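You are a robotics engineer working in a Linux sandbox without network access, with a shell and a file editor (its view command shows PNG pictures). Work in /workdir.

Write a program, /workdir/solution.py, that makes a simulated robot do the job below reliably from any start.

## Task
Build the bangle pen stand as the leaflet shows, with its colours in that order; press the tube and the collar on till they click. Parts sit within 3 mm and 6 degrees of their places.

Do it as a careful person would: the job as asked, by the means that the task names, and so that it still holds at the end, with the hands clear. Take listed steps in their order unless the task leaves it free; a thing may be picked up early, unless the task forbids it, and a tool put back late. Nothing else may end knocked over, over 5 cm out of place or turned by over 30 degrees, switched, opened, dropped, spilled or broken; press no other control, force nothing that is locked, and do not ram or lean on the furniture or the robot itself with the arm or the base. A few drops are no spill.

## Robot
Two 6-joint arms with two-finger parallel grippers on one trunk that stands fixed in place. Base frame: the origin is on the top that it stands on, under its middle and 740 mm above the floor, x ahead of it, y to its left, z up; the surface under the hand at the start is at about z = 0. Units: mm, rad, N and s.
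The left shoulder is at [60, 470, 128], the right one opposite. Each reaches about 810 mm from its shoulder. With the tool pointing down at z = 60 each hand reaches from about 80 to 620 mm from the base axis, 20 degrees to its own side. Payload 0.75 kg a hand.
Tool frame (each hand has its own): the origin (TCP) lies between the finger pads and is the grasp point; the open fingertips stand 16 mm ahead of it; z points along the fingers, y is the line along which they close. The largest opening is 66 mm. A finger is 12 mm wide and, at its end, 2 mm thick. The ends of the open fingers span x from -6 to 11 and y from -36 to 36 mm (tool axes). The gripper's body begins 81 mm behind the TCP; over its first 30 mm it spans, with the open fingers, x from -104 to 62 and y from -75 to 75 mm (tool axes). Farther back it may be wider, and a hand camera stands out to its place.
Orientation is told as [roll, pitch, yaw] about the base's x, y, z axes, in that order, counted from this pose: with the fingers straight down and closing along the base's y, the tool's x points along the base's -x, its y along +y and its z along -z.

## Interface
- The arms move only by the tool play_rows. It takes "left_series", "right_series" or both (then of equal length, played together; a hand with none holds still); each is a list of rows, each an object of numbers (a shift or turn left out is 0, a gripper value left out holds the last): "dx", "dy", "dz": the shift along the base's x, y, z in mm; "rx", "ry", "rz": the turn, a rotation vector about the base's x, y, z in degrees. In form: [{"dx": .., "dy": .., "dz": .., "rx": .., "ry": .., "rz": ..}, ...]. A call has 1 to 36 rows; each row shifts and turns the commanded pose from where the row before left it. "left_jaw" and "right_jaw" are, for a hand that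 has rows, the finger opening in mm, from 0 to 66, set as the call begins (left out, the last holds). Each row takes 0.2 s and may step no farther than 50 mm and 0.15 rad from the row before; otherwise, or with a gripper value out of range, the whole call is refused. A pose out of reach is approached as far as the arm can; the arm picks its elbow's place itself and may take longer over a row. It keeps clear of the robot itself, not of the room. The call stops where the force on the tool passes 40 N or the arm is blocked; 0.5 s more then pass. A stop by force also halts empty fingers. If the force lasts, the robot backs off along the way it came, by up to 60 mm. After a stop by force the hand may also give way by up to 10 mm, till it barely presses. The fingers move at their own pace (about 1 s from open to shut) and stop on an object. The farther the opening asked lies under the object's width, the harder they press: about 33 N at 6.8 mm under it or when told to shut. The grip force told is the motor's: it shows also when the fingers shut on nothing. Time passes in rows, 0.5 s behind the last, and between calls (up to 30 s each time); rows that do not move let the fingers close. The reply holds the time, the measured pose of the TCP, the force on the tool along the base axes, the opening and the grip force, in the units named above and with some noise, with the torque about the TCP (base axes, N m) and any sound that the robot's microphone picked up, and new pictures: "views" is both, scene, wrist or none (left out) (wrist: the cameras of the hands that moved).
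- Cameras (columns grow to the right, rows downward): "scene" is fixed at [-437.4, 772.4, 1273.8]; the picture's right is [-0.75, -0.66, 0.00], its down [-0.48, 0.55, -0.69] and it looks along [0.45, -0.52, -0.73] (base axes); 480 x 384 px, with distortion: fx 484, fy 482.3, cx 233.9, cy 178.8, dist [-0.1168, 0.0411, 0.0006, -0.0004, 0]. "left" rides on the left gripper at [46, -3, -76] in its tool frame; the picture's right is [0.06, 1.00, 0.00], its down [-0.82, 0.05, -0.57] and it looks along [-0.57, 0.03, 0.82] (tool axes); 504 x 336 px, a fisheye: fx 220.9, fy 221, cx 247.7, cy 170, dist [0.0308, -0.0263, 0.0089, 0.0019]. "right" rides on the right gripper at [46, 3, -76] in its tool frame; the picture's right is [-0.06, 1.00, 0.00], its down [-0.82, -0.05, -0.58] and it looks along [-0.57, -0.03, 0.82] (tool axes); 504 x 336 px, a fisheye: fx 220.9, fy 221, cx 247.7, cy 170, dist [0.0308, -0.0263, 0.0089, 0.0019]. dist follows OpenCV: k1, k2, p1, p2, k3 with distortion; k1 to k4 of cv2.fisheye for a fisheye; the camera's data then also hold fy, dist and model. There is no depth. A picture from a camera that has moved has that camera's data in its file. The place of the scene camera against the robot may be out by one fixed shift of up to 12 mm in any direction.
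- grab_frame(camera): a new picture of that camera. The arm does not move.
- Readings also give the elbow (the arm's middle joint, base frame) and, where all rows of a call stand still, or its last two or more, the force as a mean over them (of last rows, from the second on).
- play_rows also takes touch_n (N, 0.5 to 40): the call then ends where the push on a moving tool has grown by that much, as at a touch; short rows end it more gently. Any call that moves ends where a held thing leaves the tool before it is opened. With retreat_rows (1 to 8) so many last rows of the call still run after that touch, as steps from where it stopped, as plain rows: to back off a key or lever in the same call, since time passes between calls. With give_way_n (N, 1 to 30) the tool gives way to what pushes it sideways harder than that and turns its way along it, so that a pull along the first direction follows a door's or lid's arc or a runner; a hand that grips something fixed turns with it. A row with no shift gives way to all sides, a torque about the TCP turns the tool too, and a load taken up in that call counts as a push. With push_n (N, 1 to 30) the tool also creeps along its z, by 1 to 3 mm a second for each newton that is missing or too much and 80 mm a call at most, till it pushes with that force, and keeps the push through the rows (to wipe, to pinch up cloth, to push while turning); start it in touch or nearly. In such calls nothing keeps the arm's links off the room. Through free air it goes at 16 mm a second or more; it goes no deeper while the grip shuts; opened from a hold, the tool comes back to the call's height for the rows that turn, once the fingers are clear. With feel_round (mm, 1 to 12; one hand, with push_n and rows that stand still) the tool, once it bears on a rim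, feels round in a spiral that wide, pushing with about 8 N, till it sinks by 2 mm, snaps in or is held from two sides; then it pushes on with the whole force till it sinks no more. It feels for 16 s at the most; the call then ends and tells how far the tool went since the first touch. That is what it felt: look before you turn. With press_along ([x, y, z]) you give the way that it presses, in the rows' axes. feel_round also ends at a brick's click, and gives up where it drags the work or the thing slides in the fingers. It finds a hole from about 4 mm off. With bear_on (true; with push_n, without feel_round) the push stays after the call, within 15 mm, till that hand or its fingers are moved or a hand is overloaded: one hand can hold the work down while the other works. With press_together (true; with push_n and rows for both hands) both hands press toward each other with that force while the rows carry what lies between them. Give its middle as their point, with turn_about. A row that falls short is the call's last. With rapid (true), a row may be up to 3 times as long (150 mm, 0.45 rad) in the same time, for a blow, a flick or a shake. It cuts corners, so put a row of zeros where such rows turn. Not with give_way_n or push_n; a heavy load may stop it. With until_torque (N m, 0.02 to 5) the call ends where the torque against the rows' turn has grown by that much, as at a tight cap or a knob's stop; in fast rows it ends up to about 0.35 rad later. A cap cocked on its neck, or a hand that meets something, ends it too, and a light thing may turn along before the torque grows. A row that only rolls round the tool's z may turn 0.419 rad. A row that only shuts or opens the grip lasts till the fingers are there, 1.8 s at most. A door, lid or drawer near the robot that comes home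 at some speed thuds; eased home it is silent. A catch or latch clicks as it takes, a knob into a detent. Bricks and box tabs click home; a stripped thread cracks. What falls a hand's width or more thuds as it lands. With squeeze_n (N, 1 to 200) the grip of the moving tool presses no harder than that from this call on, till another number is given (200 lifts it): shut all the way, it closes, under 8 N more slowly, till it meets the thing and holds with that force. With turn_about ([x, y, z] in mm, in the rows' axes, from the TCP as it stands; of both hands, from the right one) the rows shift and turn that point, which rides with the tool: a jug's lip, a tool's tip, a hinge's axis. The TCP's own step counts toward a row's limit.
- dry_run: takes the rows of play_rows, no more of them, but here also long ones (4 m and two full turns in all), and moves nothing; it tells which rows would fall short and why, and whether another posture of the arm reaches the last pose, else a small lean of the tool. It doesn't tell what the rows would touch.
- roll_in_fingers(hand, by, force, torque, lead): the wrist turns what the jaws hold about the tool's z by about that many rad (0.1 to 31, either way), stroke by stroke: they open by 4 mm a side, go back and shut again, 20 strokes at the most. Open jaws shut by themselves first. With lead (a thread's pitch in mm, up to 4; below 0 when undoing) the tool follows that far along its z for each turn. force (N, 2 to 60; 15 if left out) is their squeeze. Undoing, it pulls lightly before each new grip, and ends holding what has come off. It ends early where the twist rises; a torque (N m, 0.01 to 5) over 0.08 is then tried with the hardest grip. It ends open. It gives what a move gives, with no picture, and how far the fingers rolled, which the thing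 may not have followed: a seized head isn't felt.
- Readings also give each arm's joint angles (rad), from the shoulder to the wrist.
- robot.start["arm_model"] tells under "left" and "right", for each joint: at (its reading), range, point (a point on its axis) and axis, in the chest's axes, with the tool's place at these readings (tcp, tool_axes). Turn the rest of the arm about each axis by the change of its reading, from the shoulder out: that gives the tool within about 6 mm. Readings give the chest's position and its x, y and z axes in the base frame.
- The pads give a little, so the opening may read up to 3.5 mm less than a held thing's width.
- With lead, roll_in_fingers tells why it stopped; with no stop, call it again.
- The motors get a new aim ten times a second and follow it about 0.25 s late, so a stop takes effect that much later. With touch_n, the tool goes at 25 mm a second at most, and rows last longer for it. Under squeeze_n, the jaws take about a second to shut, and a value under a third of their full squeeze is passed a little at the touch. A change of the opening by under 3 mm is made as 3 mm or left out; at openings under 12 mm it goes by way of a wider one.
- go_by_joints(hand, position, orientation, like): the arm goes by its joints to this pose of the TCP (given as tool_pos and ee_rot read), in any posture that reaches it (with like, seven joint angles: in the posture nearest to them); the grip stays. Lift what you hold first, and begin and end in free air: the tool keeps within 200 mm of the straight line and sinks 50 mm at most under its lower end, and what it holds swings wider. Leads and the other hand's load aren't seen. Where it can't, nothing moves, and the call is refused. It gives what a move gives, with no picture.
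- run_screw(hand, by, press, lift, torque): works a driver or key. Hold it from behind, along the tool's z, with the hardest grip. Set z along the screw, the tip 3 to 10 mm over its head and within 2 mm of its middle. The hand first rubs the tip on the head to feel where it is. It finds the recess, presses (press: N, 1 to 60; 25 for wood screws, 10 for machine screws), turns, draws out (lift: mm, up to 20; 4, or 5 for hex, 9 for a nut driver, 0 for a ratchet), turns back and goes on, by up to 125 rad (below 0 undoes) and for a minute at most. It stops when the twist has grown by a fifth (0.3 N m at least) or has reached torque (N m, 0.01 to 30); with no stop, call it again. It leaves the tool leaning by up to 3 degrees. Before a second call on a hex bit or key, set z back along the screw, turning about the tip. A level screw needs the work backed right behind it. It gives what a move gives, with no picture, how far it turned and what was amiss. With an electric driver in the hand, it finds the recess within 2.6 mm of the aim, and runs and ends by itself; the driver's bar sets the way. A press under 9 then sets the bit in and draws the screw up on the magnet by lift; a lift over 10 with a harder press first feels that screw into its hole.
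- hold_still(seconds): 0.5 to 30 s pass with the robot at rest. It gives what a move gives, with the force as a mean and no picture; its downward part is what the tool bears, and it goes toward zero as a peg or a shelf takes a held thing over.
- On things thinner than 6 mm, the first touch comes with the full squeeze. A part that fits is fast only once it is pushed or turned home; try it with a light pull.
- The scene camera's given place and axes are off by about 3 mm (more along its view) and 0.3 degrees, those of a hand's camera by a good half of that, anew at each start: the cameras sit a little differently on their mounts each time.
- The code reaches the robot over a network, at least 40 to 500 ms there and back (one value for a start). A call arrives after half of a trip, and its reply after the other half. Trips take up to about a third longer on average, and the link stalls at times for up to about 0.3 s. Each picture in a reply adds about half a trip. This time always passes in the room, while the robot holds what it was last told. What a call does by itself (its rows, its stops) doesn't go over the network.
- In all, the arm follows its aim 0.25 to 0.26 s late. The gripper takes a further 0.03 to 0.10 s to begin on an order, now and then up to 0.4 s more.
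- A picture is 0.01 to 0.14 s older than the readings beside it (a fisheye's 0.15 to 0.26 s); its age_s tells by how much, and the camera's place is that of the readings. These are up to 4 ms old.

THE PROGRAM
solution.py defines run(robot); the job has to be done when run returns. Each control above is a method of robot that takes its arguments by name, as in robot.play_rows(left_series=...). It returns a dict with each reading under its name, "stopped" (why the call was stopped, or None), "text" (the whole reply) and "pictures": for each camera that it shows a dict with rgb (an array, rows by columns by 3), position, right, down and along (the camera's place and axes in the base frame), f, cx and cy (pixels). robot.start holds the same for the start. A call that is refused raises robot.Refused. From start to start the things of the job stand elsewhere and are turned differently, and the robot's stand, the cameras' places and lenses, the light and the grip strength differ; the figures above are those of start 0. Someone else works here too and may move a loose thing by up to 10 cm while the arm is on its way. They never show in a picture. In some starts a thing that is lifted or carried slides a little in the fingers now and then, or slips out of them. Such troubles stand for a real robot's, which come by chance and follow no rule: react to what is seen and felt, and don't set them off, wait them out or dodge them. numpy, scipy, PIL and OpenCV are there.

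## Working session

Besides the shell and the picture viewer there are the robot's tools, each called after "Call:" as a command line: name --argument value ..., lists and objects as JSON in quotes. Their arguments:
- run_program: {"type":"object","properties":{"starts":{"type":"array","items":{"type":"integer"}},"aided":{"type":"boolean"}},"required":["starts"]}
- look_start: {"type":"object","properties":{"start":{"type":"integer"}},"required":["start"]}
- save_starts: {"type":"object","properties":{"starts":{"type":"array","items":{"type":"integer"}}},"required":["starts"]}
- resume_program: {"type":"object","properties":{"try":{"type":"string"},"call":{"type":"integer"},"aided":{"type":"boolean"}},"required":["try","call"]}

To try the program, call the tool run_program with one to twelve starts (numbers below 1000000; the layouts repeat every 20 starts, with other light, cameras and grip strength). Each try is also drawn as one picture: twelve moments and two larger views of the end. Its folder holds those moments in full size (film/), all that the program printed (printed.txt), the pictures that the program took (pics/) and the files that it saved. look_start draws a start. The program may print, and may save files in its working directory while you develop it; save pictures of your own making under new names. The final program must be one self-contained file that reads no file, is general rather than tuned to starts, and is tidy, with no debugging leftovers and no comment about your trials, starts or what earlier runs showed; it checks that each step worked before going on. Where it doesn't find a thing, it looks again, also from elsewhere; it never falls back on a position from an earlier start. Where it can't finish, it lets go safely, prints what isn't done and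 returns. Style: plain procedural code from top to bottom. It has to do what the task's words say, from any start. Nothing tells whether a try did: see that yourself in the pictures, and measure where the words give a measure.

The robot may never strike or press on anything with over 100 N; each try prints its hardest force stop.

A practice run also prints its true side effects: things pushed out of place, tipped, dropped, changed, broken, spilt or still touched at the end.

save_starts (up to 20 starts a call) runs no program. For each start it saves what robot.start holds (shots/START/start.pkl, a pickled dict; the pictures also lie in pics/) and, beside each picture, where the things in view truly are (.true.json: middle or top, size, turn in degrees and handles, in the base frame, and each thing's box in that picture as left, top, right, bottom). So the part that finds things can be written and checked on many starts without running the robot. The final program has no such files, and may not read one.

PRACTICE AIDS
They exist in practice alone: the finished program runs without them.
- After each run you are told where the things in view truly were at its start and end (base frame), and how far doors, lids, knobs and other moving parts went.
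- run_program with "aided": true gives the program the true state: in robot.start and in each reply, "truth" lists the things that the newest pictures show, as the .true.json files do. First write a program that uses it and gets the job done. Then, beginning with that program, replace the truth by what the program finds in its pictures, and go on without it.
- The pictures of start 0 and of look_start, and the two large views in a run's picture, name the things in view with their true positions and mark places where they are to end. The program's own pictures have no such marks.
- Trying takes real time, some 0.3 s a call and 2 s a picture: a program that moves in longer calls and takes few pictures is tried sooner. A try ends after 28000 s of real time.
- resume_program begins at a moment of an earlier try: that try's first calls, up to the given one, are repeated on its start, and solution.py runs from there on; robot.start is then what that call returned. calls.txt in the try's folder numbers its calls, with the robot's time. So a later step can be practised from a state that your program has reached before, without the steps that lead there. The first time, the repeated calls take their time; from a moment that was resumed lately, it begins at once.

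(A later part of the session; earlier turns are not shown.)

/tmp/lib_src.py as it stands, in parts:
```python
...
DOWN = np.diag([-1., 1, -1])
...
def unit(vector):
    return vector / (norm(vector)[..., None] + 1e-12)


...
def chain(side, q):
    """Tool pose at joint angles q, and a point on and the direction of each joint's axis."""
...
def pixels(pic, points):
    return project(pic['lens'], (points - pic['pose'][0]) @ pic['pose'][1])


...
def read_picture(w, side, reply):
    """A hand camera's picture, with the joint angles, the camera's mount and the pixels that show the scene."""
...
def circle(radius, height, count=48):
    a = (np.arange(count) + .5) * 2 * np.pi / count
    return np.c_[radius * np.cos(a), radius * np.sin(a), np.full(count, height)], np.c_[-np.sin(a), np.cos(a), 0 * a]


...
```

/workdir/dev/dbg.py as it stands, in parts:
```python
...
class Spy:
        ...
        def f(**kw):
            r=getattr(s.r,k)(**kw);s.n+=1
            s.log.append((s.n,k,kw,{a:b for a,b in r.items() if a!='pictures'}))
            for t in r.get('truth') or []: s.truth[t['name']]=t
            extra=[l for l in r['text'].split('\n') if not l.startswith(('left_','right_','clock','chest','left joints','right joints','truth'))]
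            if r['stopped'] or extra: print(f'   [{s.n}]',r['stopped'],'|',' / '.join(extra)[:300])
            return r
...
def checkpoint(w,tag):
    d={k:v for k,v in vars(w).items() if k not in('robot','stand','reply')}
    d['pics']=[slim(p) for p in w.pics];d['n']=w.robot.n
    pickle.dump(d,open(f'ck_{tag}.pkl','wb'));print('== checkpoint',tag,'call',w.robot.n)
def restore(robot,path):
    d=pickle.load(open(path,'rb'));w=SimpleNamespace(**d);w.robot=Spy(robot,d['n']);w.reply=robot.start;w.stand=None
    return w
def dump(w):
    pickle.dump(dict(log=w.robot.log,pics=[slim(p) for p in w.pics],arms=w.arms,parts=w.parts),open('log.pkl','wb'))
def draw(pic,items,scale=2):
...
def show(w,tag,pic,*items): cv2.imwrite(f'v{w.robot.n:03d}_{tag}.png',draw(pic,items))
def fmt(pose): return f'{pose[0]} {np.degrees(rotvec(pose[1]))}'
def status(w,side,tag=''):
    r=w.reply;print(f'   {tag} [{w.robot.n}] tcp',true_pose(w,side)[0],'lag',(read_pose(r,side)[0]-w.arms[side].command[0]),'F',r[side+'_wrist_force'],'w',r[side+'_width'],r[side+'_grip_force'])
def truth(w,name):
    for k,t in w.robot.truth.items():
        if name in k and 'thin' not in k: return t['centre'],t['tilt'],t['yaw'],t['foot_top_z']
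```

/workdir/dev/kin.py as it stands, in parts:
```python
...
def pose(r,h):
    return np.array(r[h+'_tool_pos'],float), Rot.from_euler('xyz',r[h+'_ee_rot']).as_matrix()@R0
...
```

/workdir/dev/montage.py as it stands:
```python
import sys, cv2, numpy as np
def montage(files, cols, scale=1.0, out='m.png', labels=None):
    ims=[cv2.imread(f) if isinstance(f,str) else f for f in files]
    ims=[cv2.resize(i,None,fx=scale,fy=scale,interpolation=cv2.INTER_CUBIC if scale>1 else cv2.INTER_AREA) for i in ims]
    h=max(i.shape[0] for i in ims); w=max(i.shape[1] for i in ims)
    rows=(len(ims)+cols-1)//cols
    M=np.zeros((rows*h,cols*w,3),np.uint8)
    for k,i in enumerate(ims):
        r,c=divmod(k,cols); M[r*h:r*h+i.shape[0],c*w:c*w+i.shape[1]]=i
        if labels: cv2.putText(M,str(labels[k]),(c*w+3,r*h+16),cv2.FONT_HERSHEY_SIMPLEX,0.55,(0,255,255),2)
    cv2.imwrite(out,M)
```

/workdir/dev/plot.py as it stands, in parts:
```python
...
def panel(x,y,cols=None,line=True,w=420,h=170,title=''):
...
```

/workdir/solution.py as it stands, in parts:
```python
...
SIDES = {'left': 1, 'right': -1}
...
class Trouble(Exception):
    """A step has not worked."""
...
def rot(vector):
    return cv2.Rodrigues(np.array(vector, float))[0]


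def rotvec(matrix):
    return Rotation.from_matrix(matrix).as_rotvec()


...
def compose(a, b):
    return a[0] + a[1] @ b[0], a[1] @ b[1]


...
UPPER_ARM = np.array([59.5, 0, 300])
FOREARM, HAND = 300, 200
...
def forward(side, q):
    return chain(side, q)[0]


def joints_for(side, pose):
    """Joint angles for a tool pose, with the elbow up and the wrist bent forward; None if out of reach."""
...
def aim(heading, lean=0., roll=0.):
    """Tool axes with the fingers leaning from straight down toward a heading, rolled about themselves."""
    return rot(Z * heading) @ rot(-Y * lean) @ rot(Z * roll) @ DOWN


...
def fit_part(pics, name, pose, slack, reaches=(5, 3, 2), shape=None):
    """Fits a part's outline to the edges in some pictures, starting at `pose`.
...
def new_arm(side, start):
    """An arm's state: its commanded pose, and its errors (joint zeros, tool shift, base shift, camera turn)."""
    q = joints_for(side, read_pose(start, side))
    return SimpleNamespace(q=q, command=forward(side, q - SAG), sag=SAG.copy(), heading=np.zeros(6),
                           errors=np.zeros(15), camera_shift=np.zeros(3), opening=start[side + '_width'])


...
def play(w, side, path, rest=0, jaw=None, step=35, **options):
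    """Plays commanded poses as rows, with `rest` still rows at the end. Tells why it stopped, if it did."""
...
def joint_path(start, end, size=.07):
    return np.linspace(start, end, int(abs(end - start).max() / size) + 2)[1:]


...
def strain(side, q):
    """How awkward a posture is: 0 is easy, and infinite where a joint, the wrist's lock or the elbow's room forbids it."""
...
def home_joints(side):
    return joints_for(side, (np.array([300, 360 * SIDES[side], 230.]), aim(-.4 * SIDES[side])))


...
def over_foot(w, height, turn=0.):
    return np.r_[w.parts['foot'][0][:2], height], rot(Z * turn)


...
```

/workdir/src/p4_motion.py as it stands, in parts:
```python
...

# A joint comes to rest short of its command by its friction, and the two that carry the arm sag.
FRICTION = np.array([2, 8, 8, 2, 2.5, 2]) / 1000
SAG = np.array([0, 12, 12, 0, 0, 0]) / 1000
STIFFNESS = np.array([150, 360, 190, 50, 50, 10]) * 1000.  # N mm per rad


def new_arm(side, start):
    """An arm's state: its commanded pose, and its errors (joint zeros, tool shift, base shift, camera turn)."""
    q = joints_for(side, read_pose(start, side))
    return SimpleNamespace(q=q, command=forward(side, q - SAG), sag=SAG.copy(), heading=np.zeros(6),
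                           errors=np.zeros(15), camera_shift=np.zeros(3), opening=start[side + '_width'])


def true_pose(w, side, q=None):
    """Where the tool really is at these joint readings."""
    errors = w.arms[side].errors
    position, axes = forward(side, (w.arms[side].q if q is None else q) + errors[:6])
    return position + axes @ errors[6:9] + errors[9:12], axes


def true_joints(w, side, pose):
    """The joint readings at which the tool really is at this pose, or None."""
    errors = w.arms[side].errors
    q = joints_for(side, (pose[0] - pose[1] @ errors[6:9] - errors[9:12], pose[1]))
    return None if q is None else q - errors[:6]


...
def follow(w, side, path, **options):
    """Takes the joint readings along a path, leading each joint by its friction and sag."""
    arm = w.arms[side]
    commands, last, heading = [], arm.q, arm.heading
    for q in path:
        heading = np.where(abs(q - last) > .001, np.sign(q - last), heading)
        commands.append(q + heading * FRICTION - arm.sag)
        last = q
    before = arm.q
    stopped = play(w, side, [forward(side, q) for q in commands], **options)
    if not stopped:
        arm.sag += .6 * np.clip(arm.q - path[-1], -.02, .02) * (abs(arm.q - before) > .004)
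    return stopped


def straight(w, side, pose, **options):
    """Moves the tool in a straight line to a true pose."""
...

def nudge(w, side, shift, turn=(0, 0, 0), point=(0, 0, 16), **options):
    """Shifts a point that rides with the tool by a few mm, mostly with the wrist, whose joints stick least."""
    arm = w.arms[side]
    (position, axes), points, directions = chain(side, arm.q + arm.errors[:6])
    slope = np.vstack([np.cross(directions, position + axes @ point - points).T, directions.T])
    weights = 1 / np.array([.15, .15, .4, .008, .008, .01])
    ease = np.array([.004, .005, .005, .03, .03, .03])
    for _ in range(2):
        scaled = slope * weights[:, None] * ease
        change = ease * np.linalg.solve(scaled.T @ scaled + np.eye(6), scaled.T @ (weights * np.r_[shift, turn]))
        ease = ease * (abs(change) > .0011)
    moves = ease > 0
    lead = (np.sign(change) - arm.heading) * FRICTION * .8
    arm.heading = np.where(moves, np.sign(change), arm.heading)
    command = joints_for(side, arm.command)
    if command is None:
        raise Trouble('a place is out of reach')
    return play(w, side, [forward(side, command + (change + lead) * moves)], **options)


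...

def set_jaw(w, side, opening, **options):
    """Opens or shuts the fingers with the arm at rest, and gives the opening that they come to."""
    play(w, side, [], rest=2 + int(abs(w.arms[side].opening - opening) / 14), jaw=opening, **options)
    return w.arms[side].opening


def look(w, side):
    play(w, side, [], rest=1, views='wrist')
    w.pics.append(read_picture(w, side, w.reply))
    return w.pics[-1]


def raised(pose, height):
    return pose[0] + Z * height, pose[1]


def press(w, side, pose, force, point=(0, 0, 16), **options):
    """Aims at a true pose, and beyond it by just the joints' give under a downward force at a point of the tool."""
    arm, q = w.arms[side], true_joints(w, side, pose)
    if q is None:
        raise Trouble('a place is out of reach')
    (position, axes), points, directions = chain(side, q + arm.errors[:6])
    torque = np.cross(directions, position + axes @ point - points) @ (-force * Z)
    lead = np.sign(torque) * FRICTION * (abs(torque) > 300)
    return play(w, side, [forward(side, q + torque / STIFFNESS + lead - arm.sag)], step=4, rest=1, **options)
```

```bash
cd /workdir; cat > dev/exp7.py <<'E'
def run(robot):
    w=SimpleNamespace(robot=Spy(robot),reply=robot.start,arms={s:new_arm(s,robot.start) for s in SIDES})
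    OUT=[];rng=np.random.default_rng(int(robot.start['left_tool_pos'][0]*10))
    def go(q,tag):
        q0=w.arms[side].q;c0=joints_for(side,w.arms[side].command)
        play(w,side,[forward(side,x) for x in joint_path(c0,q)],rest=0)
        OUT.append((tag,side,c0,q,q0,w.arms[side].q,w.reply[side+'_wrist_force']))
    side='right';go(home_joints('right'),'home')
    for side in SIDES:
        s=SIDES[side];n=0
        while n<22:
            x,y=rng.uniform(120,420),rng.uniform(-60,300)*s;head=np.arctan2(y-470*s,x-60)
            P=(np.array([x,y,rng.uniform(150,210)]),aim(head,rng.uniform(0,.35),rng.uniform(-1,1)))
            q=joints_for(side,P)
            if strain(side,q)==np.inf or q[2]<.5 or np.hypot(x,y)<190: continue
            n+=1;go(q,'far')
            d=rng.choice([-1,1],6)*[.02,.045,.05,.02,.03,.03]
            go(q+d,'near');go(q,'near')
        go(home_joints(side),'home')
    pickle.dump(OUT,open('out.pkl','wb'))
E
cat src/p*.py dev/dbg.py dev/exp7.py > solution.py
```

```text
(no output)
```

Call:
run_program --starts '[102,103,104]' --aided true

```text
start 102: the program ran to its end; ended at 224 s after 135 calls; force stops 0; side effects: none; picture: runs/013_start102/film.png
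truly, at the start (base frame, mm): red silk bangle middle [303.0, 260.0, 20.0], turned -90.0 degrees; yellow silk bangle middle [174.0, -63.0, 8.0], turned -102.0 degrees; green silk bangle middle [333.0, -53.0, 20.0], turned -89.0 degrees; blue silk bangle middle [184.0, 223.0, 15.0], turned -54.0 degrees; pink silk bangle middle [223.0, -250.0, 15.0], turned -45.0 degrees; card divider middle [408.0, 10.0, 58.0], turned -97.0 degrees; card tube middle [460.0, 120.0, 37.0], turned -162.0 degrees; pearl collar middle [330.0, -155.0, 18.0], turned 13.0 degrees; purple silk bangle middle [413.0, 240.0, 20.0], turned -90.0 degrees; round foot middle [303.0, 40.0, 25.0], turned -90.0 degrees; cream work board middle [343.0, 40.0, 10.0], turned -90.0 degrees; pen stand leaflet middle [614.0, 4.0, 133.0], turned -89.0 degrees
truly, at the end (base frame, mm): red silk bangle middle [303.0, 260.0, 20.0], turned -90.0 degrees; yellow silk bangle middle [174.0, -63.0, 8.0], turned -102.0 degrees; green silk bangle middle [333.0, -53.0, 20.0], turned -89.0 degrees; blue silk bangle middle [184.0, 223.0, 15.0], turned -54.0 degrees; pink silk bangle middle [223.0, -250.0, 15.0], turned -45.0 degrees; card divider middle [408.0, 10.0, 58.0], turned -97.0 degrees; card tube middle [460.0, 120.0, 37.0], turned -162.0 degrees; pearl collar middle [330.0, -155.0, 18.0], turned 13.0 degrees; purple silk bangle middle [413.0, 240.0, 20.0], turned -90.0 degrees; round foot middle [303.0, 40.0, 25.0], turned -90.0 degrees; cream work board middle [343.0, 40.0, 10.0], turned -90.0 degrees; thin bangle middle [258.0, 720.0, 18.0], turned -90.0 degrees; thin bangle middle [356.0, 720.0, 18.0], turned -90.0 degrees; bangle rest middle [258.0, 720.0, 8.0], turned -90.0 degrees

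start 103: the program ran to its end; ended at 265 s after 135 calls; force stops 0; side effects: none; picture: runs/013_start103/film.png
truly, at the start (base frame, mm): red silk bangle middle [303.0, 160.0, 20.0], turned -90.0 degrees; yellow silk bangle middle [170.0, -228.0, 8.0], turned 139.0 degrees; green silk bangle middle [353.0, -205.0, 20.0], turned -90.0 degrees; blue silk bangle middle [218.0, 84.0, 20.0], turned 16.0 degrees; pink silk bangle middle [175.0, -28.0, 14.0], turned -40.0 degrees; card divider middle [444.0, -39.0, 58.0], turned -100.0 degrees; card tube middle [373.0, 37.0, 37.0], turned 170.0 degrees; pearl collar middle [463.0, -237.0, 18.0], turned 116.0 degrees; round foot middle [303.0, -60.0, 25.0], turned -90.0 degrees; purple silk bangle middle [413.0, 140.0, 20.0], turned -90.0 degrees; cream work board middle [343.0, -60.0, 10.0], turned -90.0 degrees; pen stand leaflet middle [620.0, -163.0, 133.0], turned -92.0 degrees
truly, at the end (base frame, mm): red silk bangle middle [303.0, 160.0, 20.0], turned -90.0 degrees; yellow silk bangle middle [170.0, -228.0, 8.0], turned 139.0 degrees; green silk bangle middle [353.0, -205.0, 20.0], turned -90.0 degrees; blue silk bangle middle [218.0, 84.0, 20.0], turned 16.0 degrees; pink silk bangle middle [175.0, -28.0, 14.0], turned -40.0 degrees; card divider middle [444.0, -39.0, 58.0], turned -100.0 degrees; card tube middle [373.0, 37.0, 37.0], turned 170.0 degrees; pearl collar middle [463.0, -237.0, 18.0], turned 116.0 degrees; purple silk bangle middle [413.0, 140.0, 20.0], turned -90.0 degrees; thin bangle middle [258.0, 620.0, 18.0], turned -90.0 degrees; thin bangle middle [356.0, 620.0, 18.0], turned -90.0 degrees; bangle rest middle [258.0, 620.0, 8.0], turned -90.0 degrees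; round foot middle [303.0, -60.0, 25.0], turned -90.0 degrees; thin bangle middle [160.0, 620.0, 18.0], turned -90.0 degrees; cream work board middle [343.0, -60.0, 10.0], turned -90.0 degrees; pen stand leaflet middle [620.0, -163.0, 133.0], turned -92.0 degrees

start 104: the program ran to its end; ended at 251 s after 135 calls; force stops 0; side effects: none; picture: runs/013_start104/film.png
truly, at the start (base frame, mm): red silk bangle middle [313.0, 126.0, 20.0], turned 4.0 degrees; yellow silk bangle middle [90.0, 80.0, 16.0], turned 171.0 degrees; green silk bangle middle [277.0, -62.0, 20.0], turned -154.0 degrees; blue silk bangle middle [116.0, -81.0, 20.0], turned 24.0 degrees; pink silk bangle middle [123.0, -244.0, 16.0], turned -70.0 degrees; card divider middle [376.0, -86.0, 58.0], turned 179.0 degrees; card tube middle [214.0, 182.0, 37.0], turned -118.0 degrees; pearl collar middle [232.0, -183.0, 18.0], turned -164.0 degrees; purple silk bangle middle [313.0, 240.0, 20.0], turned -90.0 degrees; pen stand leaflet middle [523.0, 20.0, 133.0], turned -87.0 degrees; cream work board middle [243.0, 40.0, 10.0], turned -90.0 degrees; round foot middle [203.0, 40.0, 25.0], turned -90.0 degrees
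truly, at the end (base frame, mm): red silk bangle middle [313.0, 126.0, 20.0], turned 4.0 degrees; yellow silk bangle middle [90.0, 80.0, 16.0], turned 171.0 degrees; green silk bangle middle [277.0, -62.0, 20.0], turned -154.0 degrees; blue silk bangle middle [116.0, -81.0, 20.0], turned 24.0 degrees; pink silk bangle middle [123.0, -244.0, 16.0], turned -70.0 degrees; card divider middle [376.0, -86.0, 58.0], turned 179.0 degrees; card tube middle [214.0, 182.0, 37.0], turned -118.0 degrees; pearl collar middle [232.0, -183.0, 18.0], turned -164.0 degrees; purple silk bangle middle [313.0, 240.0, 20.0], turned -90.0 degrees; round foot middle [203.0, 40.0, 25.0], turned -90.0 degrees; cream work board middle [243.0, 40.0, 10.0], turned -90.0 degrees; thin bangle middle [256.0, 720.0, 18.0], turned -90.0 degrees; pen stand leaflet middle [523.0, 20.0, 133.0], turned -87.0 degrees; thin bangle middle [158.0, 720.0, 18.0], turned -90.0 degrees; bangle rest middle [158.0, 720.0, 8.0], turned -90.0 degrees
```

```bash
cd /workdir; cat dev/plot.py; cat > dev/a13.py <<'E'
import sys;sys.path.insert(0,'dev')
from lib import *
from plot import panel
rows=[]
for st in (102,103,104):
  O=pickle.load(open(f'runs/013_start{st}/out.pkl','rb'))
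  for side in SIDES:
    D=[o for o in O if o[1]==side and o[2] is not None]
    ps=[]
    for j in range(6):
        xs=[];ys=[];cs=[]
        for t,s,c0,c,q0,q,F in D:
            d=c[j]-c0[j]
            if abs(d)<.015: continue
            (p,R),P,W=chain(side,q)
            r=lambda v:np.hypot(*(v-P[0])[:2])
            x=r(P[3]) if j!=2 else r(P[3])-((P[2]-P[0])[:2]@unit((P[3]-P[0])[:2]))
            xs.append(x);ys.append(np.clip((q[j]-c[j])*1000,-15,45));cs.append(((0,0,255) if t=='far' else (0,160,255)) if d>0 else ((255,0,0) if t=='far' else (255,200,0)))
        ps.append(panel(xs,ys,cs,title=f'{st} {side} j{j}'))
    rows.append(np.hstack(ps[:5]))
im=np.vstack(rows);print(im.shape);cv2.imwrite('m.png',im)
E
python3 dev/a13.py
```

```text
import cv2,numpy as np
def panel(x,y,cols=None,line=True,w=420,h=170,title=''):
    im=np.full((h,w,3),255,np.uint8);x=np.asarray(x,float);y=np.asarray(y,float)
    x0,x1,y0,y1=x.min(),x.max(),min(y.min(),0),max(y.max(),0)
    X=(30+(x-x0)/(x1-x0+1e-9)*(w-40)).astype(int);Y=(h-12-(y-y0)/(y1-y0+1e-9)*(h-24)).astype(int)
    z=int(h-12-(0-y0)/(y1-y0+1e-9)*(h-24));cv2.line(im,(30,z),(w,z),(200,200,200))
    if line: cv2.polylines(im,[np.c_[X,Y].astype(np.int32)],False,(150,150,150))
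    for i in range(len(x)): cv2.circle(im,(int(X[i]),int(Y[i])),2,cols[i] if cols else (0,0,0),-1)
    for t,p in ((f'{y1:.3g}',(0,12)),(f'{y0:.3g}',(0,h-14)),(f'{x0:.3g}',(30,h-2)),(f'{x1:.3g}',(w-50,h-2)),(title,(w//2-40,10))): cv2.putText(im,t,p,0,.35,(0,0,0))
    cv2.rectangle(im,(0,0),(w-1,h-1),(0,0,0))
    return im
(1020, 2100, 3)
```

View /workdir/m.png

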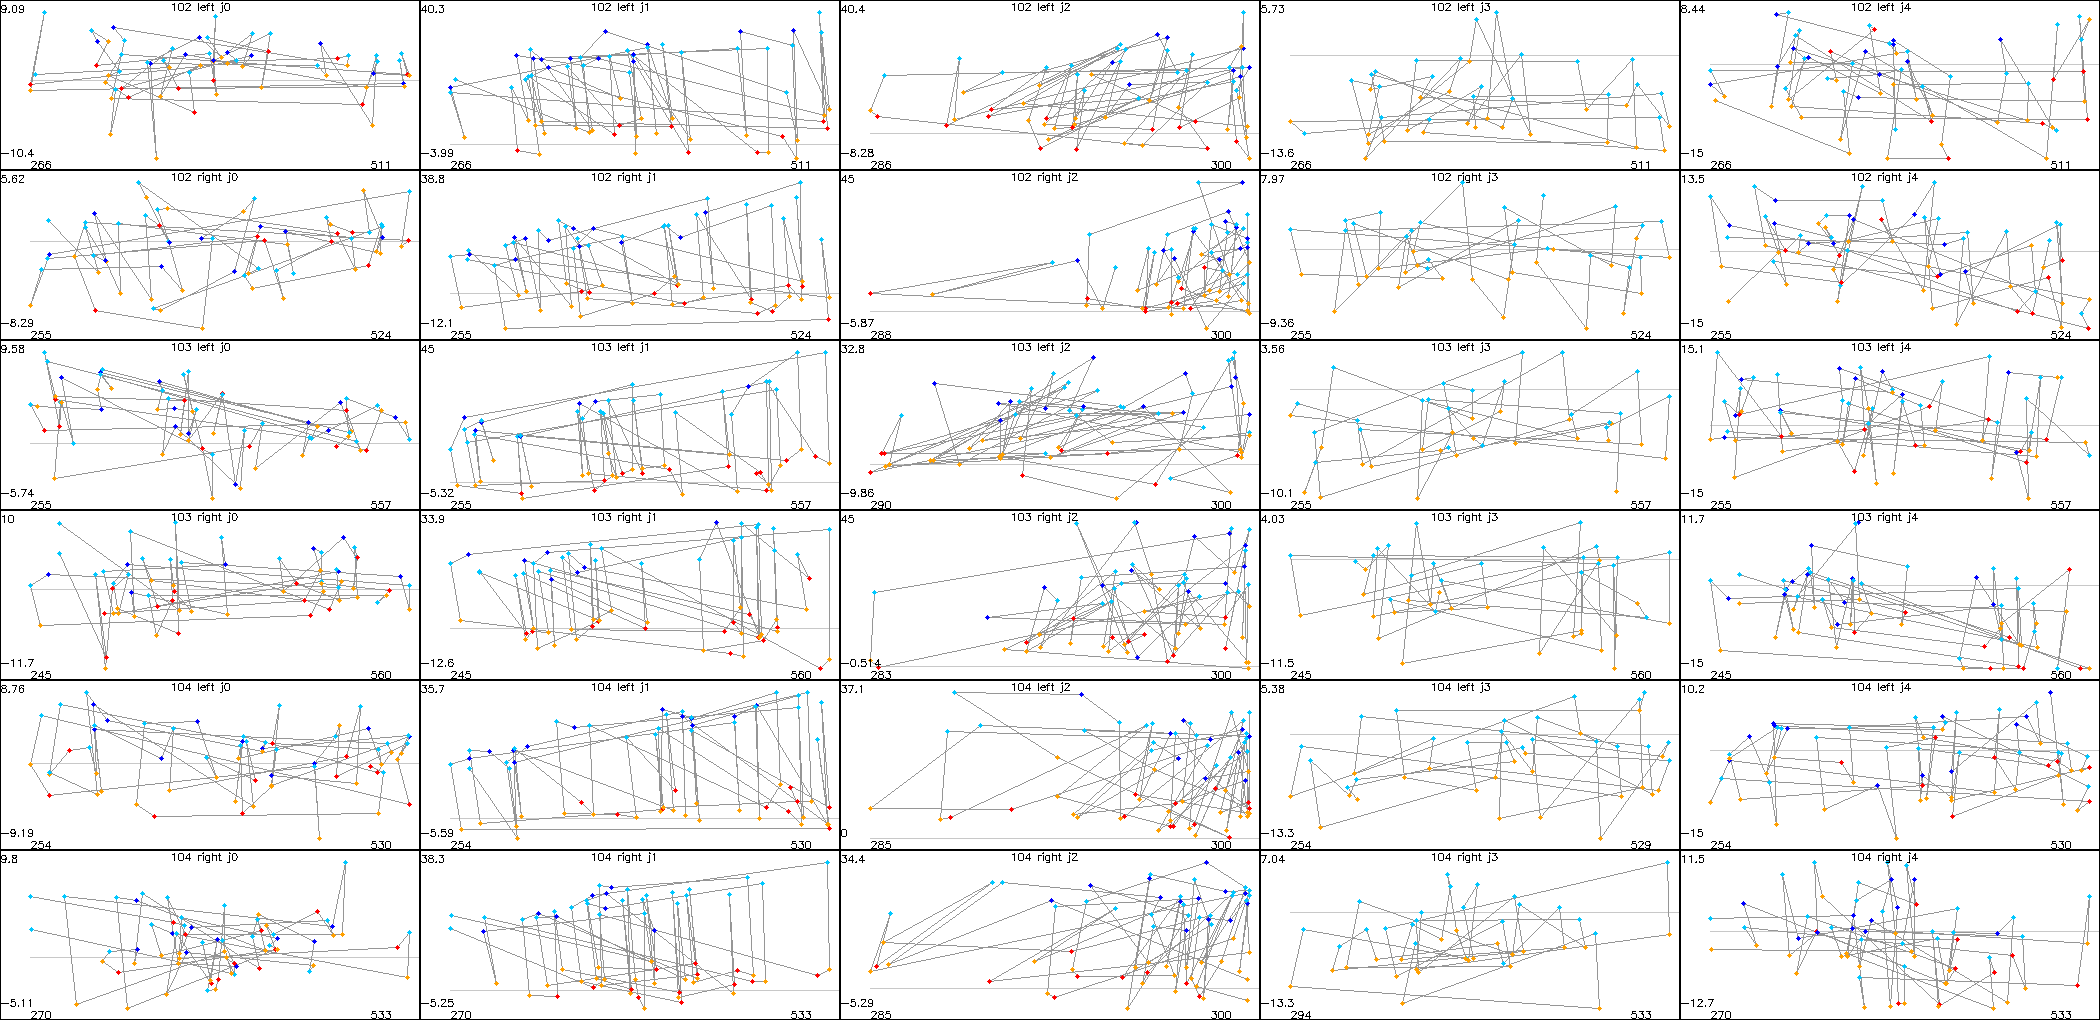

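```bash
cd /workdir; python3 - <<'E'
s=open('src/p4_motion.py').read()
s=s.replace('''# A joint comes to rest short of its command by its friction, and the two that carry the arm sag.
FRICTION = np.array([2, 8, 8, 2, 2.5, 2]) / 1000
SAG = np.array([0, 12, 12, 0, 0, 0]) / 1000
STIFFNESS = np.array([150, 360, 190, 50, 50, 10]) * 1000.  # N mm per rad

''','''STIFFNESS = np.array([150, 360, 190, 50, 50, 10]) * 1000.  # N mm per rad


def lag(q, heading):
    """How far the joints come to rest from their command: friction holds them back, and two of them sag."""
    reach = (rot(Y * q[1]) @ UPPER_ARM)[0] + FOREARM * np.sin(q[1] + q[2])
    friction = np.array([2, .034 * reach, 9, 2, 2.5, 2])
    return (np.array([0, .034 * reach + 1, 14, 0, 0, 0]) - heading * friction) / 1000

''')
s=s.replace("command=forward(side, q - SAG), sag=SAG.copy(), heading","command=forward(side, q - lag(q, 0)), offset=np.zeros(6), heading")
s=s.replace("commands.append(q + heading * FRICTION - arm.sag)","commands.append(q - lag(q, heading) - arm.offset)")
s=s.replace("arm.sag += .6 * np.clip(arm.q - path[-1], -.02, .02) * (abs(arm.q - before) > .004)","arm.offset += .4 * np.clip(arm.q - path[-1], -.015, .015) * (abs(arm.q - before) > .01)")
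open('src/p4_motion.py','w').write(s)
E
cat > dev/exp6.py <<'E'
def glide(w, side, pose, point, mode):
    arm=w.arms[side]
    position,axes=true_pose(w,side)
    q=true_joints(w,side,(pose[0]+pose[1]@point-axes@point,axes))
    change=q-arm.q
    command=joints_for(side,arm.command)
    head=np.where(abs(change)>.0007,np.sign(change),arm.heading)
    if mode==0:
        lead=(lag(q,arm.heading)-lag(q,head))*[.8,0,0,0,0,0]
    elif mode==1:
        lead=(lag(q,arm.heading)-lag(q,head))*[.7,.7,.7,0,.5,0]
    else:
        (position, axes), points, directions = chain(side, arm.q + arm.errors[:6])
        change[3]=0;change[5]=0
        lead=(lag(q,arm.heading)-lag(q,head))*[.5,.5,.5,0,0,0]
        change[0]*=.8
    r=play(w,side,[forward(side,command+change+lead)],step=2)
    arm.heading=head
    return r
def run(robot):
    w=SimpleNamespace(robot=Spy(robot),reply=robot.start,arms={s:new_arm(s,robot.start) for s in SIDES})
    rng=np.random.default_rng(0);OUT=[]
    follow(w,'right',joint_path(w.arms['right'].q,home_joints('right')))
    for side in SIDES:
        s=SIDES[side]
        for (x,y,lean) in ((203,-10,0),(303,10,.25),(253,60,0),(303,60,.1)):
          for mode in range(3):
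            y_=y*s;head=np.arctan2(y_-470*s,x-60)
            P=(np.array([x,y_,150.]),aim(head,lean));pt=Z*20
            follow(w,side,joint_path(w.arms[side].q,joints_for(side,(P[0]+[rng.normal(0,30),s*80,50],P[1]))))
            follow(w,side,joint_path(w.arms[side].q,joints_for(side,raised(P,35))))
            err=lambda T:compose(true_pose(w,side),(pt,np.eye(3)))[0]-T[0]-T[1]@pt
            E=[err(raised(P,35))]
            straight(w,side,raised(P,24));E.append(err(raised(P,24)))
            for k in range(20,-9,-4): glide(w,side,raised(P,k),pt,mode);E.append(err(raised(P,k)))
            E=np.array(E);u=np.array([np.cos(head),np.sin(head),0]);v=np.cross(Z,u)
            OUT.append((mode,side,x,y,E@u,E@v,E[:,2],np.degrees(rotvec(true_pose(w,side)[1]@P[1].T))))
        follow(w,side,joint_path(w.arms[side].q,home_joints(side)))
    pickle.dump(OUT,open('out.pkl','wb'))
E
cat src/p*.py dev/dbg.py dev/exp6.py > solution.py
```

```text
(no output)
```

Call:
run_program --starts '[102,103]' --aided true

```text
start 102: the program ran to its end; ended at 358 s after 267 calls; force stops 0; side effects: none; picture: runs/014_start102/film.png
truly, at the start (base frame, mm): red silk bangle middle [303.0, 260.0, 20.0], turned -90.0 degrees; yellow silk bangle middle [174.0, -63.0, 8.0], turned -102.0 degrees; green silk bangle middle [333.0, -53.0, 20.0], turned -89.0 degrees; blue silk bangle middle [184.0, 223.0, 15.0], turned -54.0 degrees; pink silk bangle middle [223.0, -250.0, 15.0], turned -45.0 degrees; card divider middle [408.0, 10.0, 58.0], turned -97.0 degrees; card tube middle [460.0, 120.0, 37.0], turned -162.0 degrees; pearl collar middle [330.0, -155.0, 18.0], turned 13.0 degrees; purple silk bangle middle [413.0, 240.0, 20.0], turned -90.0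 degrees; round foot middle [303.0, 40.0, 25.0], turned -90.0 degrees; cream work board middle [343.0, 40.0, 10.0], turned -90.0 degrees; pen stand leaflet middle [614.0, 4.0, 133.0], turned -89.0 degrees
truly, at the end (base frame, mm): red silk bangle middle [303.0, 260.0, 20.0], turned -90.0 degrees; yellow silk bangle middle [174.0, -63.0, 8.0], turned -102.0 degrees; green silk bangle middle [333.0, -53.0, 20.0], turned -89.0 degrees; blue silk bangle middle [184.0, 223.0, 15.0], turned -54.0 degrees; pink silk bangle middle [223.0, -250.0, 15.0], turned -45.0 degrees; card divider middle [408.0, 10.0, 58.0], turned -97.0 degrees; card tube middle [460.0, 120.0, 37.0], turned -162.0 degrees; pearl collar middle [330.0, -155.0, 18.0], turned 13.0 degrees; purple silk bangle middle [413.0, 240.0, 20.0], turned -90.0 degrees; round foot middle [303.0, 40.0, 25.0], turned -90.0 degrees; cream work board middle [343.0, 40.0, 10.0], turned -90.0 degrees; thin bangle middle [258.0, 720.0, 18.0], turned -90.0 degrees; thin bangle middle [356.0, 720.0, 18.0], turned -90.0 degrees; bangle rest middle [258.0, 720.0, 8.0], turned -90.0 degrees

start 103: the program ran to its end; ended at 432 s after 267 calls; force stops 0; side effects: none; picture: runs/014_start103/film.png
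truly, at the start (base frame, mm): red silk bangle middle [303.0, 160.0, 20.0], turned -90.0 degrees; yellow silk bangle middle [170.0, -228.0, 8.0], turned 139.0 degrees; green silk bangle middle [353.0, -205.0, 20.0], turned -90.0 degrees; blue silk bangle middle [218.0, 84.0, 20.0], turned 16.0 degrees; pink silk bangle middle [175.0, -28.0, 14.0], turned -40.0 degrees; card divider middle [444.0, -39.0, 58.0], turned -100.0 degrees; card tube middle [373.0, 37.0, 37.0], turned 170.0 degrees; pearl collar middle [463.0, -237.0, 18.0], turned 116.0 degrees; round foot middle [303.0, -60.0, 25.0], turned -90.0 degrees; purple silk bangle middle [413.0, 140.0, 20.0], turned -90.0 degrees; cream work board middle [343.0, -60.0, 10.0], turned -90.0 degrees; pen stand leaflet middle [620.0, -163.0, 133.0], turned -92.0 degrees
truly, at the end (base frame, mm): red silk bangle middle [303.0, 160.0, 20.0], turned -90.0 degrees; yellow silk bangle middle [170.0, -228.0, 8.0], turned 139.0 degrees; green silk bangle middle [353.0, -205.0, 20.0], turned -90.0 degrees; blue silk bangle middle [218.0, 84.0, 20.0], turned 16.0 degrees; pink silk bangle middle [175.0, -28.0, 14.0], turned -40.0 degrees; card divider middle [444.0, -39.0, 58.0], turned -100.0 degrees; card tube middle [373.0, 37.0, 37.0], turned 170.0 degrees; pearl collar middle [463.0, -237.0, 18.0], turned 116.0 degrees; purple silk bangle middle [413.0, 140.0, 20.0], turned -90.0 degrees; thin bangle middle [258.0, 620.0, 18.0], turned -90.0 degrees; thin bangle middle [356.0, 620.0, 18.0], turned -90.0 degrees; bangle rest middle [258.0, 620.0, 8.0], turned -90.0 degrees; round foot middle [303.0, -60.0, 25.0], turned -90.0 degrees; thin bangle middle [160.0, 620.0, 18.0], turned -90.0 degrees; cream work board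 middle [343.0, -60.0, 10.0], turned -90.0 degrees; pen stand leaflet middle [620.0, -163.0, 133.0], turned -92.0 degrees
```

```bash
cd /workdir; cat > dev/a14.py <<'E'
import pickle,numpy as np,glob,sys
np.set_printoptions(precision=1,suppress=True,linewidth=200)
O=sum((pickle.load(open(f,'rb')) for f in glob.glob(f'runs/{sys.argv[1]}_start*/out.pkl')),[])
for m in sorted({o[0] for o in O}):
    for k,n in ((4,'rad'),(5,'tan'),(6,'z')):
        A=np.array([o[k] for o in O if o[0]==m]);print(m,n,'rms',np.sqrt((A**2).mean(0)),'max',abs(A).max(0))
    print(np.abs([o[7] for o in O if o[0]==m]).max(0))
E
python3 dev/a14.py 014
```

```text
0 rad rms [1.  0.9 0.8 0.5 0.7 0.9 0.6 0.8 0.9 0.7] max [2.  2.2 2.  1.1 1.6 2.  1.5 1.6 2.1 1.4]
0 tan rms [1.6 1.1 0.8 0.9 0.7 0.6 0.4 0.6 0.7 0.5] max [4.3 2.1 1.9 1.6 1.4 1.  0.9 1.5 1.9 0.9]
0 z rms [2.1 1.7 1.9 1.2 2.1 1.9 2.1 2.1 1.7 1.7] max [3.6 3.9 3.8 2.9 4.2 4.1 4.1 4.2 4.1 4. ]
[1.2 0.8 0.4]
1 rad rms [0.9 0.7 0.8 0.7 0.8 0.8 0.5 0.6 0.7 0.7] max [1.9 1.4 2.  1.5 1.7 1.8 1.3 1.5 1.3 1.4]
1 tan rms [1.5 1.1 1.5 0.7 0.6 0.4 0.6 0.6 0.5 0.4] max [2.4 2.1 3.2 1.5 1.4 0.7 1.6 1.1 1.  0.6]
1 z rms [2.2 1.7 1.3 1.1 1.8 1.9 1.3 1.5 1.4 1.6] max [3.9 4.  3.  2.4 3.2 6.3 2.9 3.1 3.2 3.7]
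[1.5 0.9 0.4]
2 rad rms [0.8 1.  0.8 0.9 0.6 0.6 0.7 0.8 0.7 0.9] max [1.9 1.9 1.7 1.7 1.1 1.2 1.3 2.  1.5 1.5]
2 tan rms [1.6 1.  0.8 0.8 0.8 0.7 0.6 0.5 0.7 0.6] max [2.9 2.  1.6 1.7 1.8 1.4 1.4 1.  1.1 1.3]
2 z rms [2.1 1.5 3.5 2.3 2.3 1.2 2.  1.5 1.3 1.3] max [4.1 3.  9.9 6.6 4.1 2.9 4.5 3.6 2.5 2.6]
[1.7 0.8 0.6]
```

```bash
cd /workdir; python3 - <<'E'
s=open('src/p4_motion.py').read()
a=s.index('def nudge(');b=s.index('def set_jaw(')
s=s[:a]+'''def nudge(w, side, pose, point):
    """A short move, counted from the last command, that takes a point of the tool to where `pose` would put it."""
    arm, axes = w.arms[side], true_pose(w, side)[1]
    q, command = true_joints(w, side, (pose[0] + (pose[1] - axes) @ point, axes)), joints_for(side, arm.command)
    if q is None or command is None:
        raise Trouble('a place is out of reach')
    heading = np.where(abs(q - arm.q) > .0007, np.sign(q - arm.q), arm.heading)
    lead = (lag(q, arm.heading) - lag(q, heading)) * [.7, .7, .7, 0, .5, 0]
    stopped = play(w, side, [forward(side, command + q - arm.q + lead)], step=2.5)
    arm.heading = heading
    return stopped


def miss(w, side, pose, point):
    """How far a point of the tool is from where `pose` would put it."""
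    position, axes = true_pose(w, side)
    return position - pose[0] + (axes - pose[1]) @ point


def glide(w, side, pose, point=16 * Z, way=-Z, size=5):
    """Closes in on a pose along a way, in short moves that correct the drift. Tells whether it got there."""
    distance = -miss(w, side, pose, point) @ way
    for left in np.linspace(distance, 0, int(max(distance, 0) / size) + 2)[1:]:
        aim_at = pose[0] - left * way, pose[1]
        if nudge(w, side, aim_at, point) or miss(w, side, aim_at, point) @ way < -4.5:
            return False
    return True


'''+s[b:]
a=s.index('    lead = np.sign(torque) * FRICTION')
s=s[:a]+'''    command = q + torque / STIFFNESS - lag(q, np.sign(torque) * (abs(torque) > 300)) - arm.offset
    return play(w, side, [forward(side, command)], step=4, rest=1, **options)
'''
open('src/p4_motion.py','w').write(s)
s=open('dev/dbg.py').read()
s=s.replace("w.stand=None\n    return w","w.stand=None\n    for a in w.arms.values():\n        if not hasattr(a,'offset'): a.offset=np.zeros(6)\n    return w")
open('dev/dbg.py','w').write(s)
E
cat > dev/exp8.py <<'E'
def run(robot):
    w=restore(robot,'/workdir/runs/009_start100/ck_tube.pkl');b='right';w.held={}
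    try:
        P=true_pose(w,b);print(fmt(P))
        pic=look(w,b);f=fit_part([pic],'tube',over_foot(w,71),[3,3,3,.02,.02,.01]);print(fmt(f.pose),f.match,f.view,w.parts['foot'][0],truth(w,'tube'))
        show(w,'a',pic,('tube',f.pose))
        set_jaw(w,b,22,squeeze_n=200)
        top=f.pose[0]+42*Z
        head=np.arctan2(top[1]+470,top[0]-60);R=aim(head,0)
        T=lambda d:(top-d*Z-16*R[:,2],R)
        straight(w,b,T(-10));status(w,b)
        print(glide(w,b,T(24)));status(w,b,'in');print(miss(w,b,T(0),16*Z),truth(w,'tube'))
        pic=look(w,b);show(w,'b',pic,('tube',f.pose))
        d=-miss(w,b,T(0),16*Z)[2]
        for F in (5,10,15,20,25,30):
            press(w,b,T(d+1),F,views='wrist');status(w,b,f'F{F}');print(miss(w,b,T(0),16*Z),np.degrees(rotvec(true_pose(w,b)[1]@R.T)),truth(w,'tube'))
            d=-miss(w,b,T(0),16*Z)[2]
            if 'click' in w.reply['text']: break
        pic=look(w,b);show(w,'c',pic,('tube',f.pose))
        press(w,b,T(d),0);set_jaw(w,b,0)
        straight(w,b,T(-25));set_jaw(w,b,66)
        pic=look(w,b);f=fit_part([pic],'tube',over_foot(w,71),[3,3,3,.02,.02,.01]);print(fmt(f.pose),f.match,f.view,truth(w,'tube'))
        show(w,'d',pic,('tube',f.pose))
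        checkpoint(w,'pressed')
    finally: dump(w)
E
cat src/p*.py dev/dbg.py dev/exp8.py > solution.py
```

```text
(no output)
```

Call:
resume_program --try "009_start100" --call 60 --aided true

```text
start 100: the program crashed; ended at 169 s after 19 calls; force stops 0; side effects: none; picture: runs/015_start100/film.png
truly, at the start (base frame, mm): red silk bangle middle [323.0, 157.0, 20.0], turned -19.0 degrees; yellow silk bangle middle [174.0, -173.0, 14.0], turned -24.0 degrees; green silk bangle middle [438.0, -20.0, 20.0], turned 14.0 degrees; blue silk bangle middle [177.0, 63.0, 14.0], turned 64.0 degrees; pink silk bangle middle [280.0, -223.0, 20.0], turned -168.0 degrees; card divider middle [433.0, 65.0, 58.0], turned -107.0 degrees; card tube middle [424.0, 165.0, 37.0], turned 155.0 degrees; pearl collar middle [447.0, -120.0, 18.0], turned 36.0 degrees; round foot middle [303.0, 40.0, 25.0], turned -90.0 degrees; purple silk bangle middle [413.0, 240.0, 20.0], turned -90.0 degrees; cream work board middle [343.0, 40.0, 10.0], turned -90.0 degrees; pen stand leaflet middle [621.0, 24.0, 133.0], turned -86.0 degrees
truly, at the end (base frame, mm): red silk bangle middle [323.0, 157.0, 20.0], turned -19.0 degrees; yellow silk bangle middle [174.0, -173.0, 14.0], turned -24.0 degrees; green silk bangle middle [438.0, -20.0, 20.0], turned 14.0 degrees; blue silk bangle middle [177.0, 63.0, 14.0], turned 64.0 degrees; pink silk bangle middle [280.0, -223.0, 20.0], turned -168.0 degrees; card divider middle [433.0, 65.0, 58.0], turned -107.0 degrees; card tube middle [303.0, 40.0, 70.0], turned 159.0 degrees; pearl collar middle [447.0, -120.0, 18.0], turned 36.0 degrees; round foot middle [303.0, 40.0, 25.0], turned -91.0 degrees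; cream work board middle [343.0, 40.0, 10.0], turned -90.0 degrees; purple silk bangle middle [413.0, 240.0, 20.0], turned -90.0 degrees; pen stand leaflet middle [621.0, 24.0, 133.0], turned -86.0 degrees; thin bangle middle [258.0, 720.0, 18.0], turned -90.0 degrees; thin bangle middle [356.0, 720.0, 18.0], turned -90.0 degrees; bangle rest middle [258.0, 720.0, 8.0], turned -90.0 degrees
[303.1  41.  163.7] [-86.9 149.5   5.5]
[303.9  43.9  67.2] [-0. -0.  0.] 0.7282608695652174 0.989247311827957 [303.7  42.8  24.9] ([303.0, 40.0, 71.0], 0, 160.0, [29.0, 113.0])
    [63] tcp [304.   44.8 132.3] lag [ -1.4  -0.4 -10. ] F [-3.5, -7.1, -0.9] w 22.1 0.0
False
   in [69] tcp [304.4  44.3 111.6] lag [ -1.   -0.  -12.2] F [7.0, 16.6, 8.3] w 21.8 0.0
[  0.5   0.6 -13.5] ([303.0, 40.0, 71.0], 0, 160.0, [29.0, 113.0])
   [71] None | heard: snap
   F5 [71] tcp [304.1  43.9 110.4] lag [0.6 0.8 3.3] F [-5.4, -13.0, 5.1] w 21.4 0.0
[  0.2   0.  -14.8] [-0.1 -0.1  0.3] ([303.0, 40.0, 70.0], 0, 160.0, [28.0, 112.0])
   F10 [72] tcp [304.   43.7 110.1] lag [ 1.1  2.  11.3] F [4.6, 11.5, 19.9] w 21.4 0.2
[  0.1  -0.1 -15.1] [ 0.2 -0.3  0.3] ([303.0, 40.0, 70.0], 0, 160.0, [28.0, 112.0])
   F15 [73] tcp [303.8  43.6 109.9] lag [ 1.6  3.4 18.2] F [2.8, 6.3, 21.7] w 21.4 0.0
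[ -0.1  -0.3 -15.2] [-0.1 -0.2  0.3] ([303.0, 40.0, 70.0], 0, 160.0, [28.0, 112.0])
   F20 [74] tcp [303.6  43.6 109.4] lag [ 2.   4.9 24.6] F [-3.8, -8.6, 19.0] w 21.1 0.1
[ -0.3  -0.3 -15.7] [-0.1 -0.2  0.3] ([303.0, 40.0, 70.0], 0, 160.0, [28.0, 112.0])
   F25 [75] tcp [303.4  43.4 109.2] lag [ 2.6  6.3 31.6] F [6.8, 13.6, 34.0] w 21.1 0.0
[ -0.5  -0.5 -16. ] [-0.1 -0.1  0.2] ([303.0, 40.0, 70.0], 0, 160.0, [28.0, 112.0])
   F30 [76] tcp [303.3  43.2 109.1] lag [ 3.2  7.9 38.4] F [2.4, 3.0, 33.0] w 20.8 0.1
[ -0.6  -0.7 -16.1] [-0.1 -0.1  0.2] ([303.0, 39.0, 70.0], 0, 160.0, [28.0, 112.0])
Traceback (most recent call last):
  File "solution.py", line 1087, in run
    straight(w,b,T(-25));set_jaw(w,b,66)
    ~~~~~~~~^^^^^^^^^^^^
  File "solution.py", line 711, in straight
    raise Trouble('a place is out of reach')
<run_path>.Trouble: a place is out of reach
```

```bash
cd /workdir; ls runs/015_start100; python3 - <<'E'
import cv2,glob,numpy as np
fs=sorted(glob.glob('runs/015_start100/v0*.png'))
cv2.imwrite('m.png',np.hstack([cv2.imread(f) for f in fs[:2]]))
E
```

```text
calls.txt
film
film.png
log.pkl
pics
printed.txt
solution.py
v061_a.png
v070_b.png
v077_c.png
```

View /workdir/m.png

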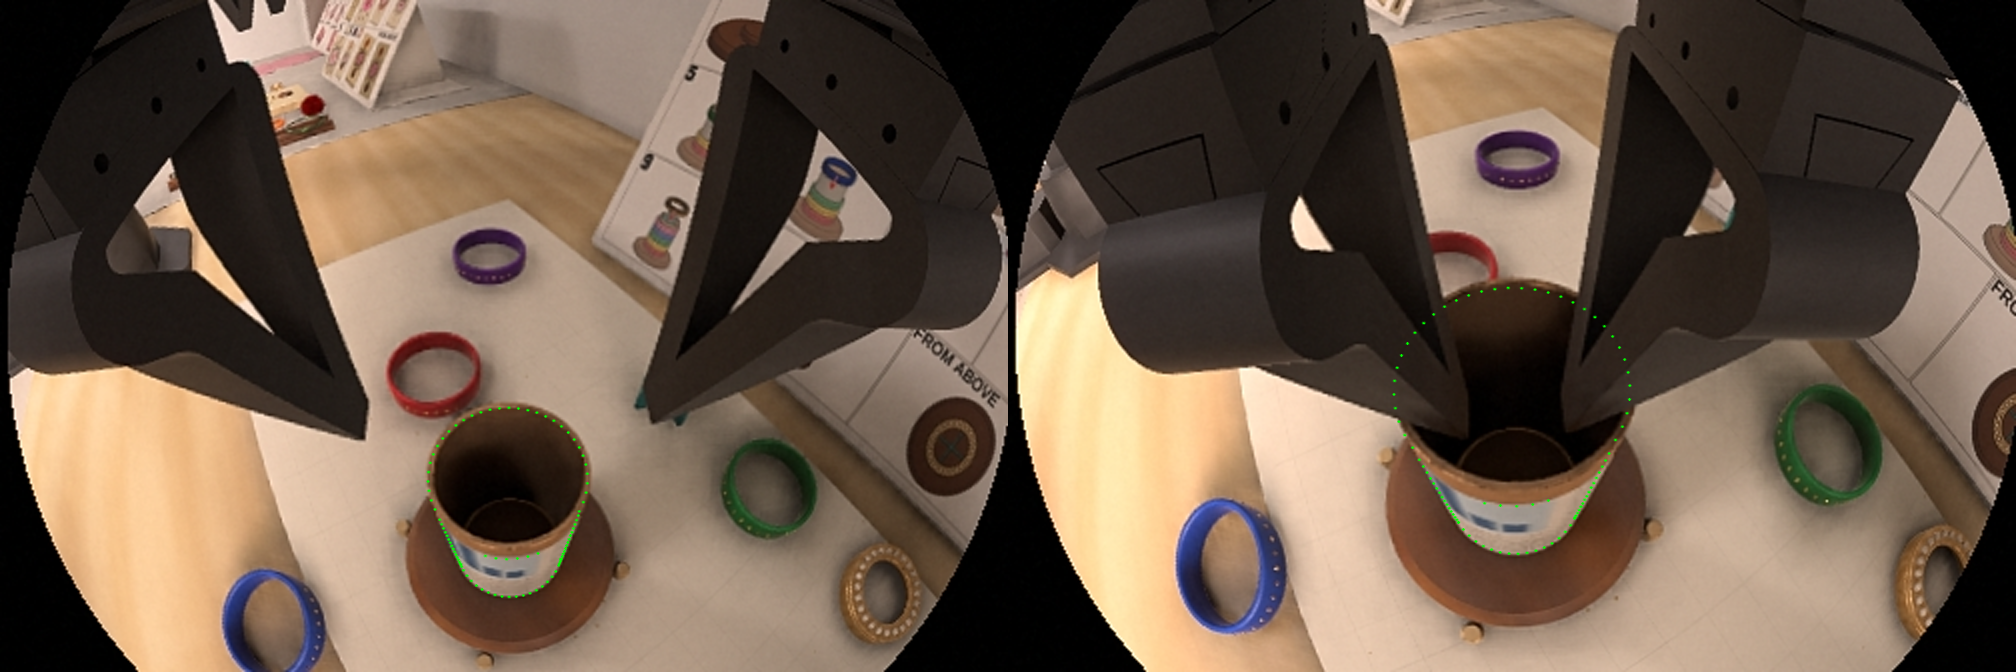

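```bash
cd /workdir; cat >> dev/lib.py <<'E'
def load(path):
    d=pickle.load(open(path,'rb'));w=SimpleNamespace(**d)
    return w
def revive(w,p):
    "rebuild a full picture from a slim one"
    tool=forward(p['side'],p['q']);P,R=compose(tool,p['mount'])
    raw=dict(p['lens'],rgb=p['rgb'],position=P,right=R[:,0],down=R[:,1],along=R[:,2])
    e=Rotation.from_matrix(tool[1]@DOWN.T).as_euler('xyz')
    s=p['side'];pic=read_picture(w,s,{'pictures':{s:raw},s+'_tool_pos':tool[0],s+'_ee_rot':e,s+'_width':p['opening']})
    return pic
def crop(pic,centre,r,scale,pts=(),cols=((0,255,0),(0,0,255),(255,0,0),(0,255,255))):
    u=pixels(pic,centre).round().astype(int)
    im=np.pad(pic['rgb'][:,:,::-1].astype(np.uint8),((200,200),(200,200),(0,0)))[u[1]+200-r:u[1]+200+r,u[0]+200-r:u[0]+200+r]
    im=cv2.resize(np.ascontiguousarray(im),None,fx=scale,fy=scale,interpolation=cv2.INTER_CUBIC)
    for P,c in zip(pts,cols):
        for v in pixels(pic,P): cv2.circle(im,tuple(np.round(((v-u+r+.5)*scale-.5)*16).astype(int)),18,c,-1,cv2.LINE_AA,4)
    return im[::-1,::-1].copy()
E
cat > dev/a15.py <<'E'
import sys;sys.path.insert(0,'dev')
from lib import *
w=load('runs/015_start100/log.pkl');w.stand=None
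ims=[]
for p in w.pics[-3:-1]:
    pic=revive(w,p)
    f=fit_part([pic],'foot',w.parts['foot'],[4,4,4,.005,.005,.005],(6,3,2));print(f.pose[0],f.match,f.view)
    c=np.r_[f.pose[0][:2],f.pose[0][2]+88]
    ims.append(crop(pic,c-10*Z,75,6,[circle(24.5,0)[0]+c,circle(22.5,0)[0]+c,circle(24.5,-9)[0]+c]))
cv2.imwrite('m.png',np.hstack(ims))
E
python3 dev/a15.py
```

```text
[303.63  43.23  24.7 ] 0.7188655632928243 0.9827586206896551
[303.46  42.99  24.99] 0.7687894073223228 0.82
```

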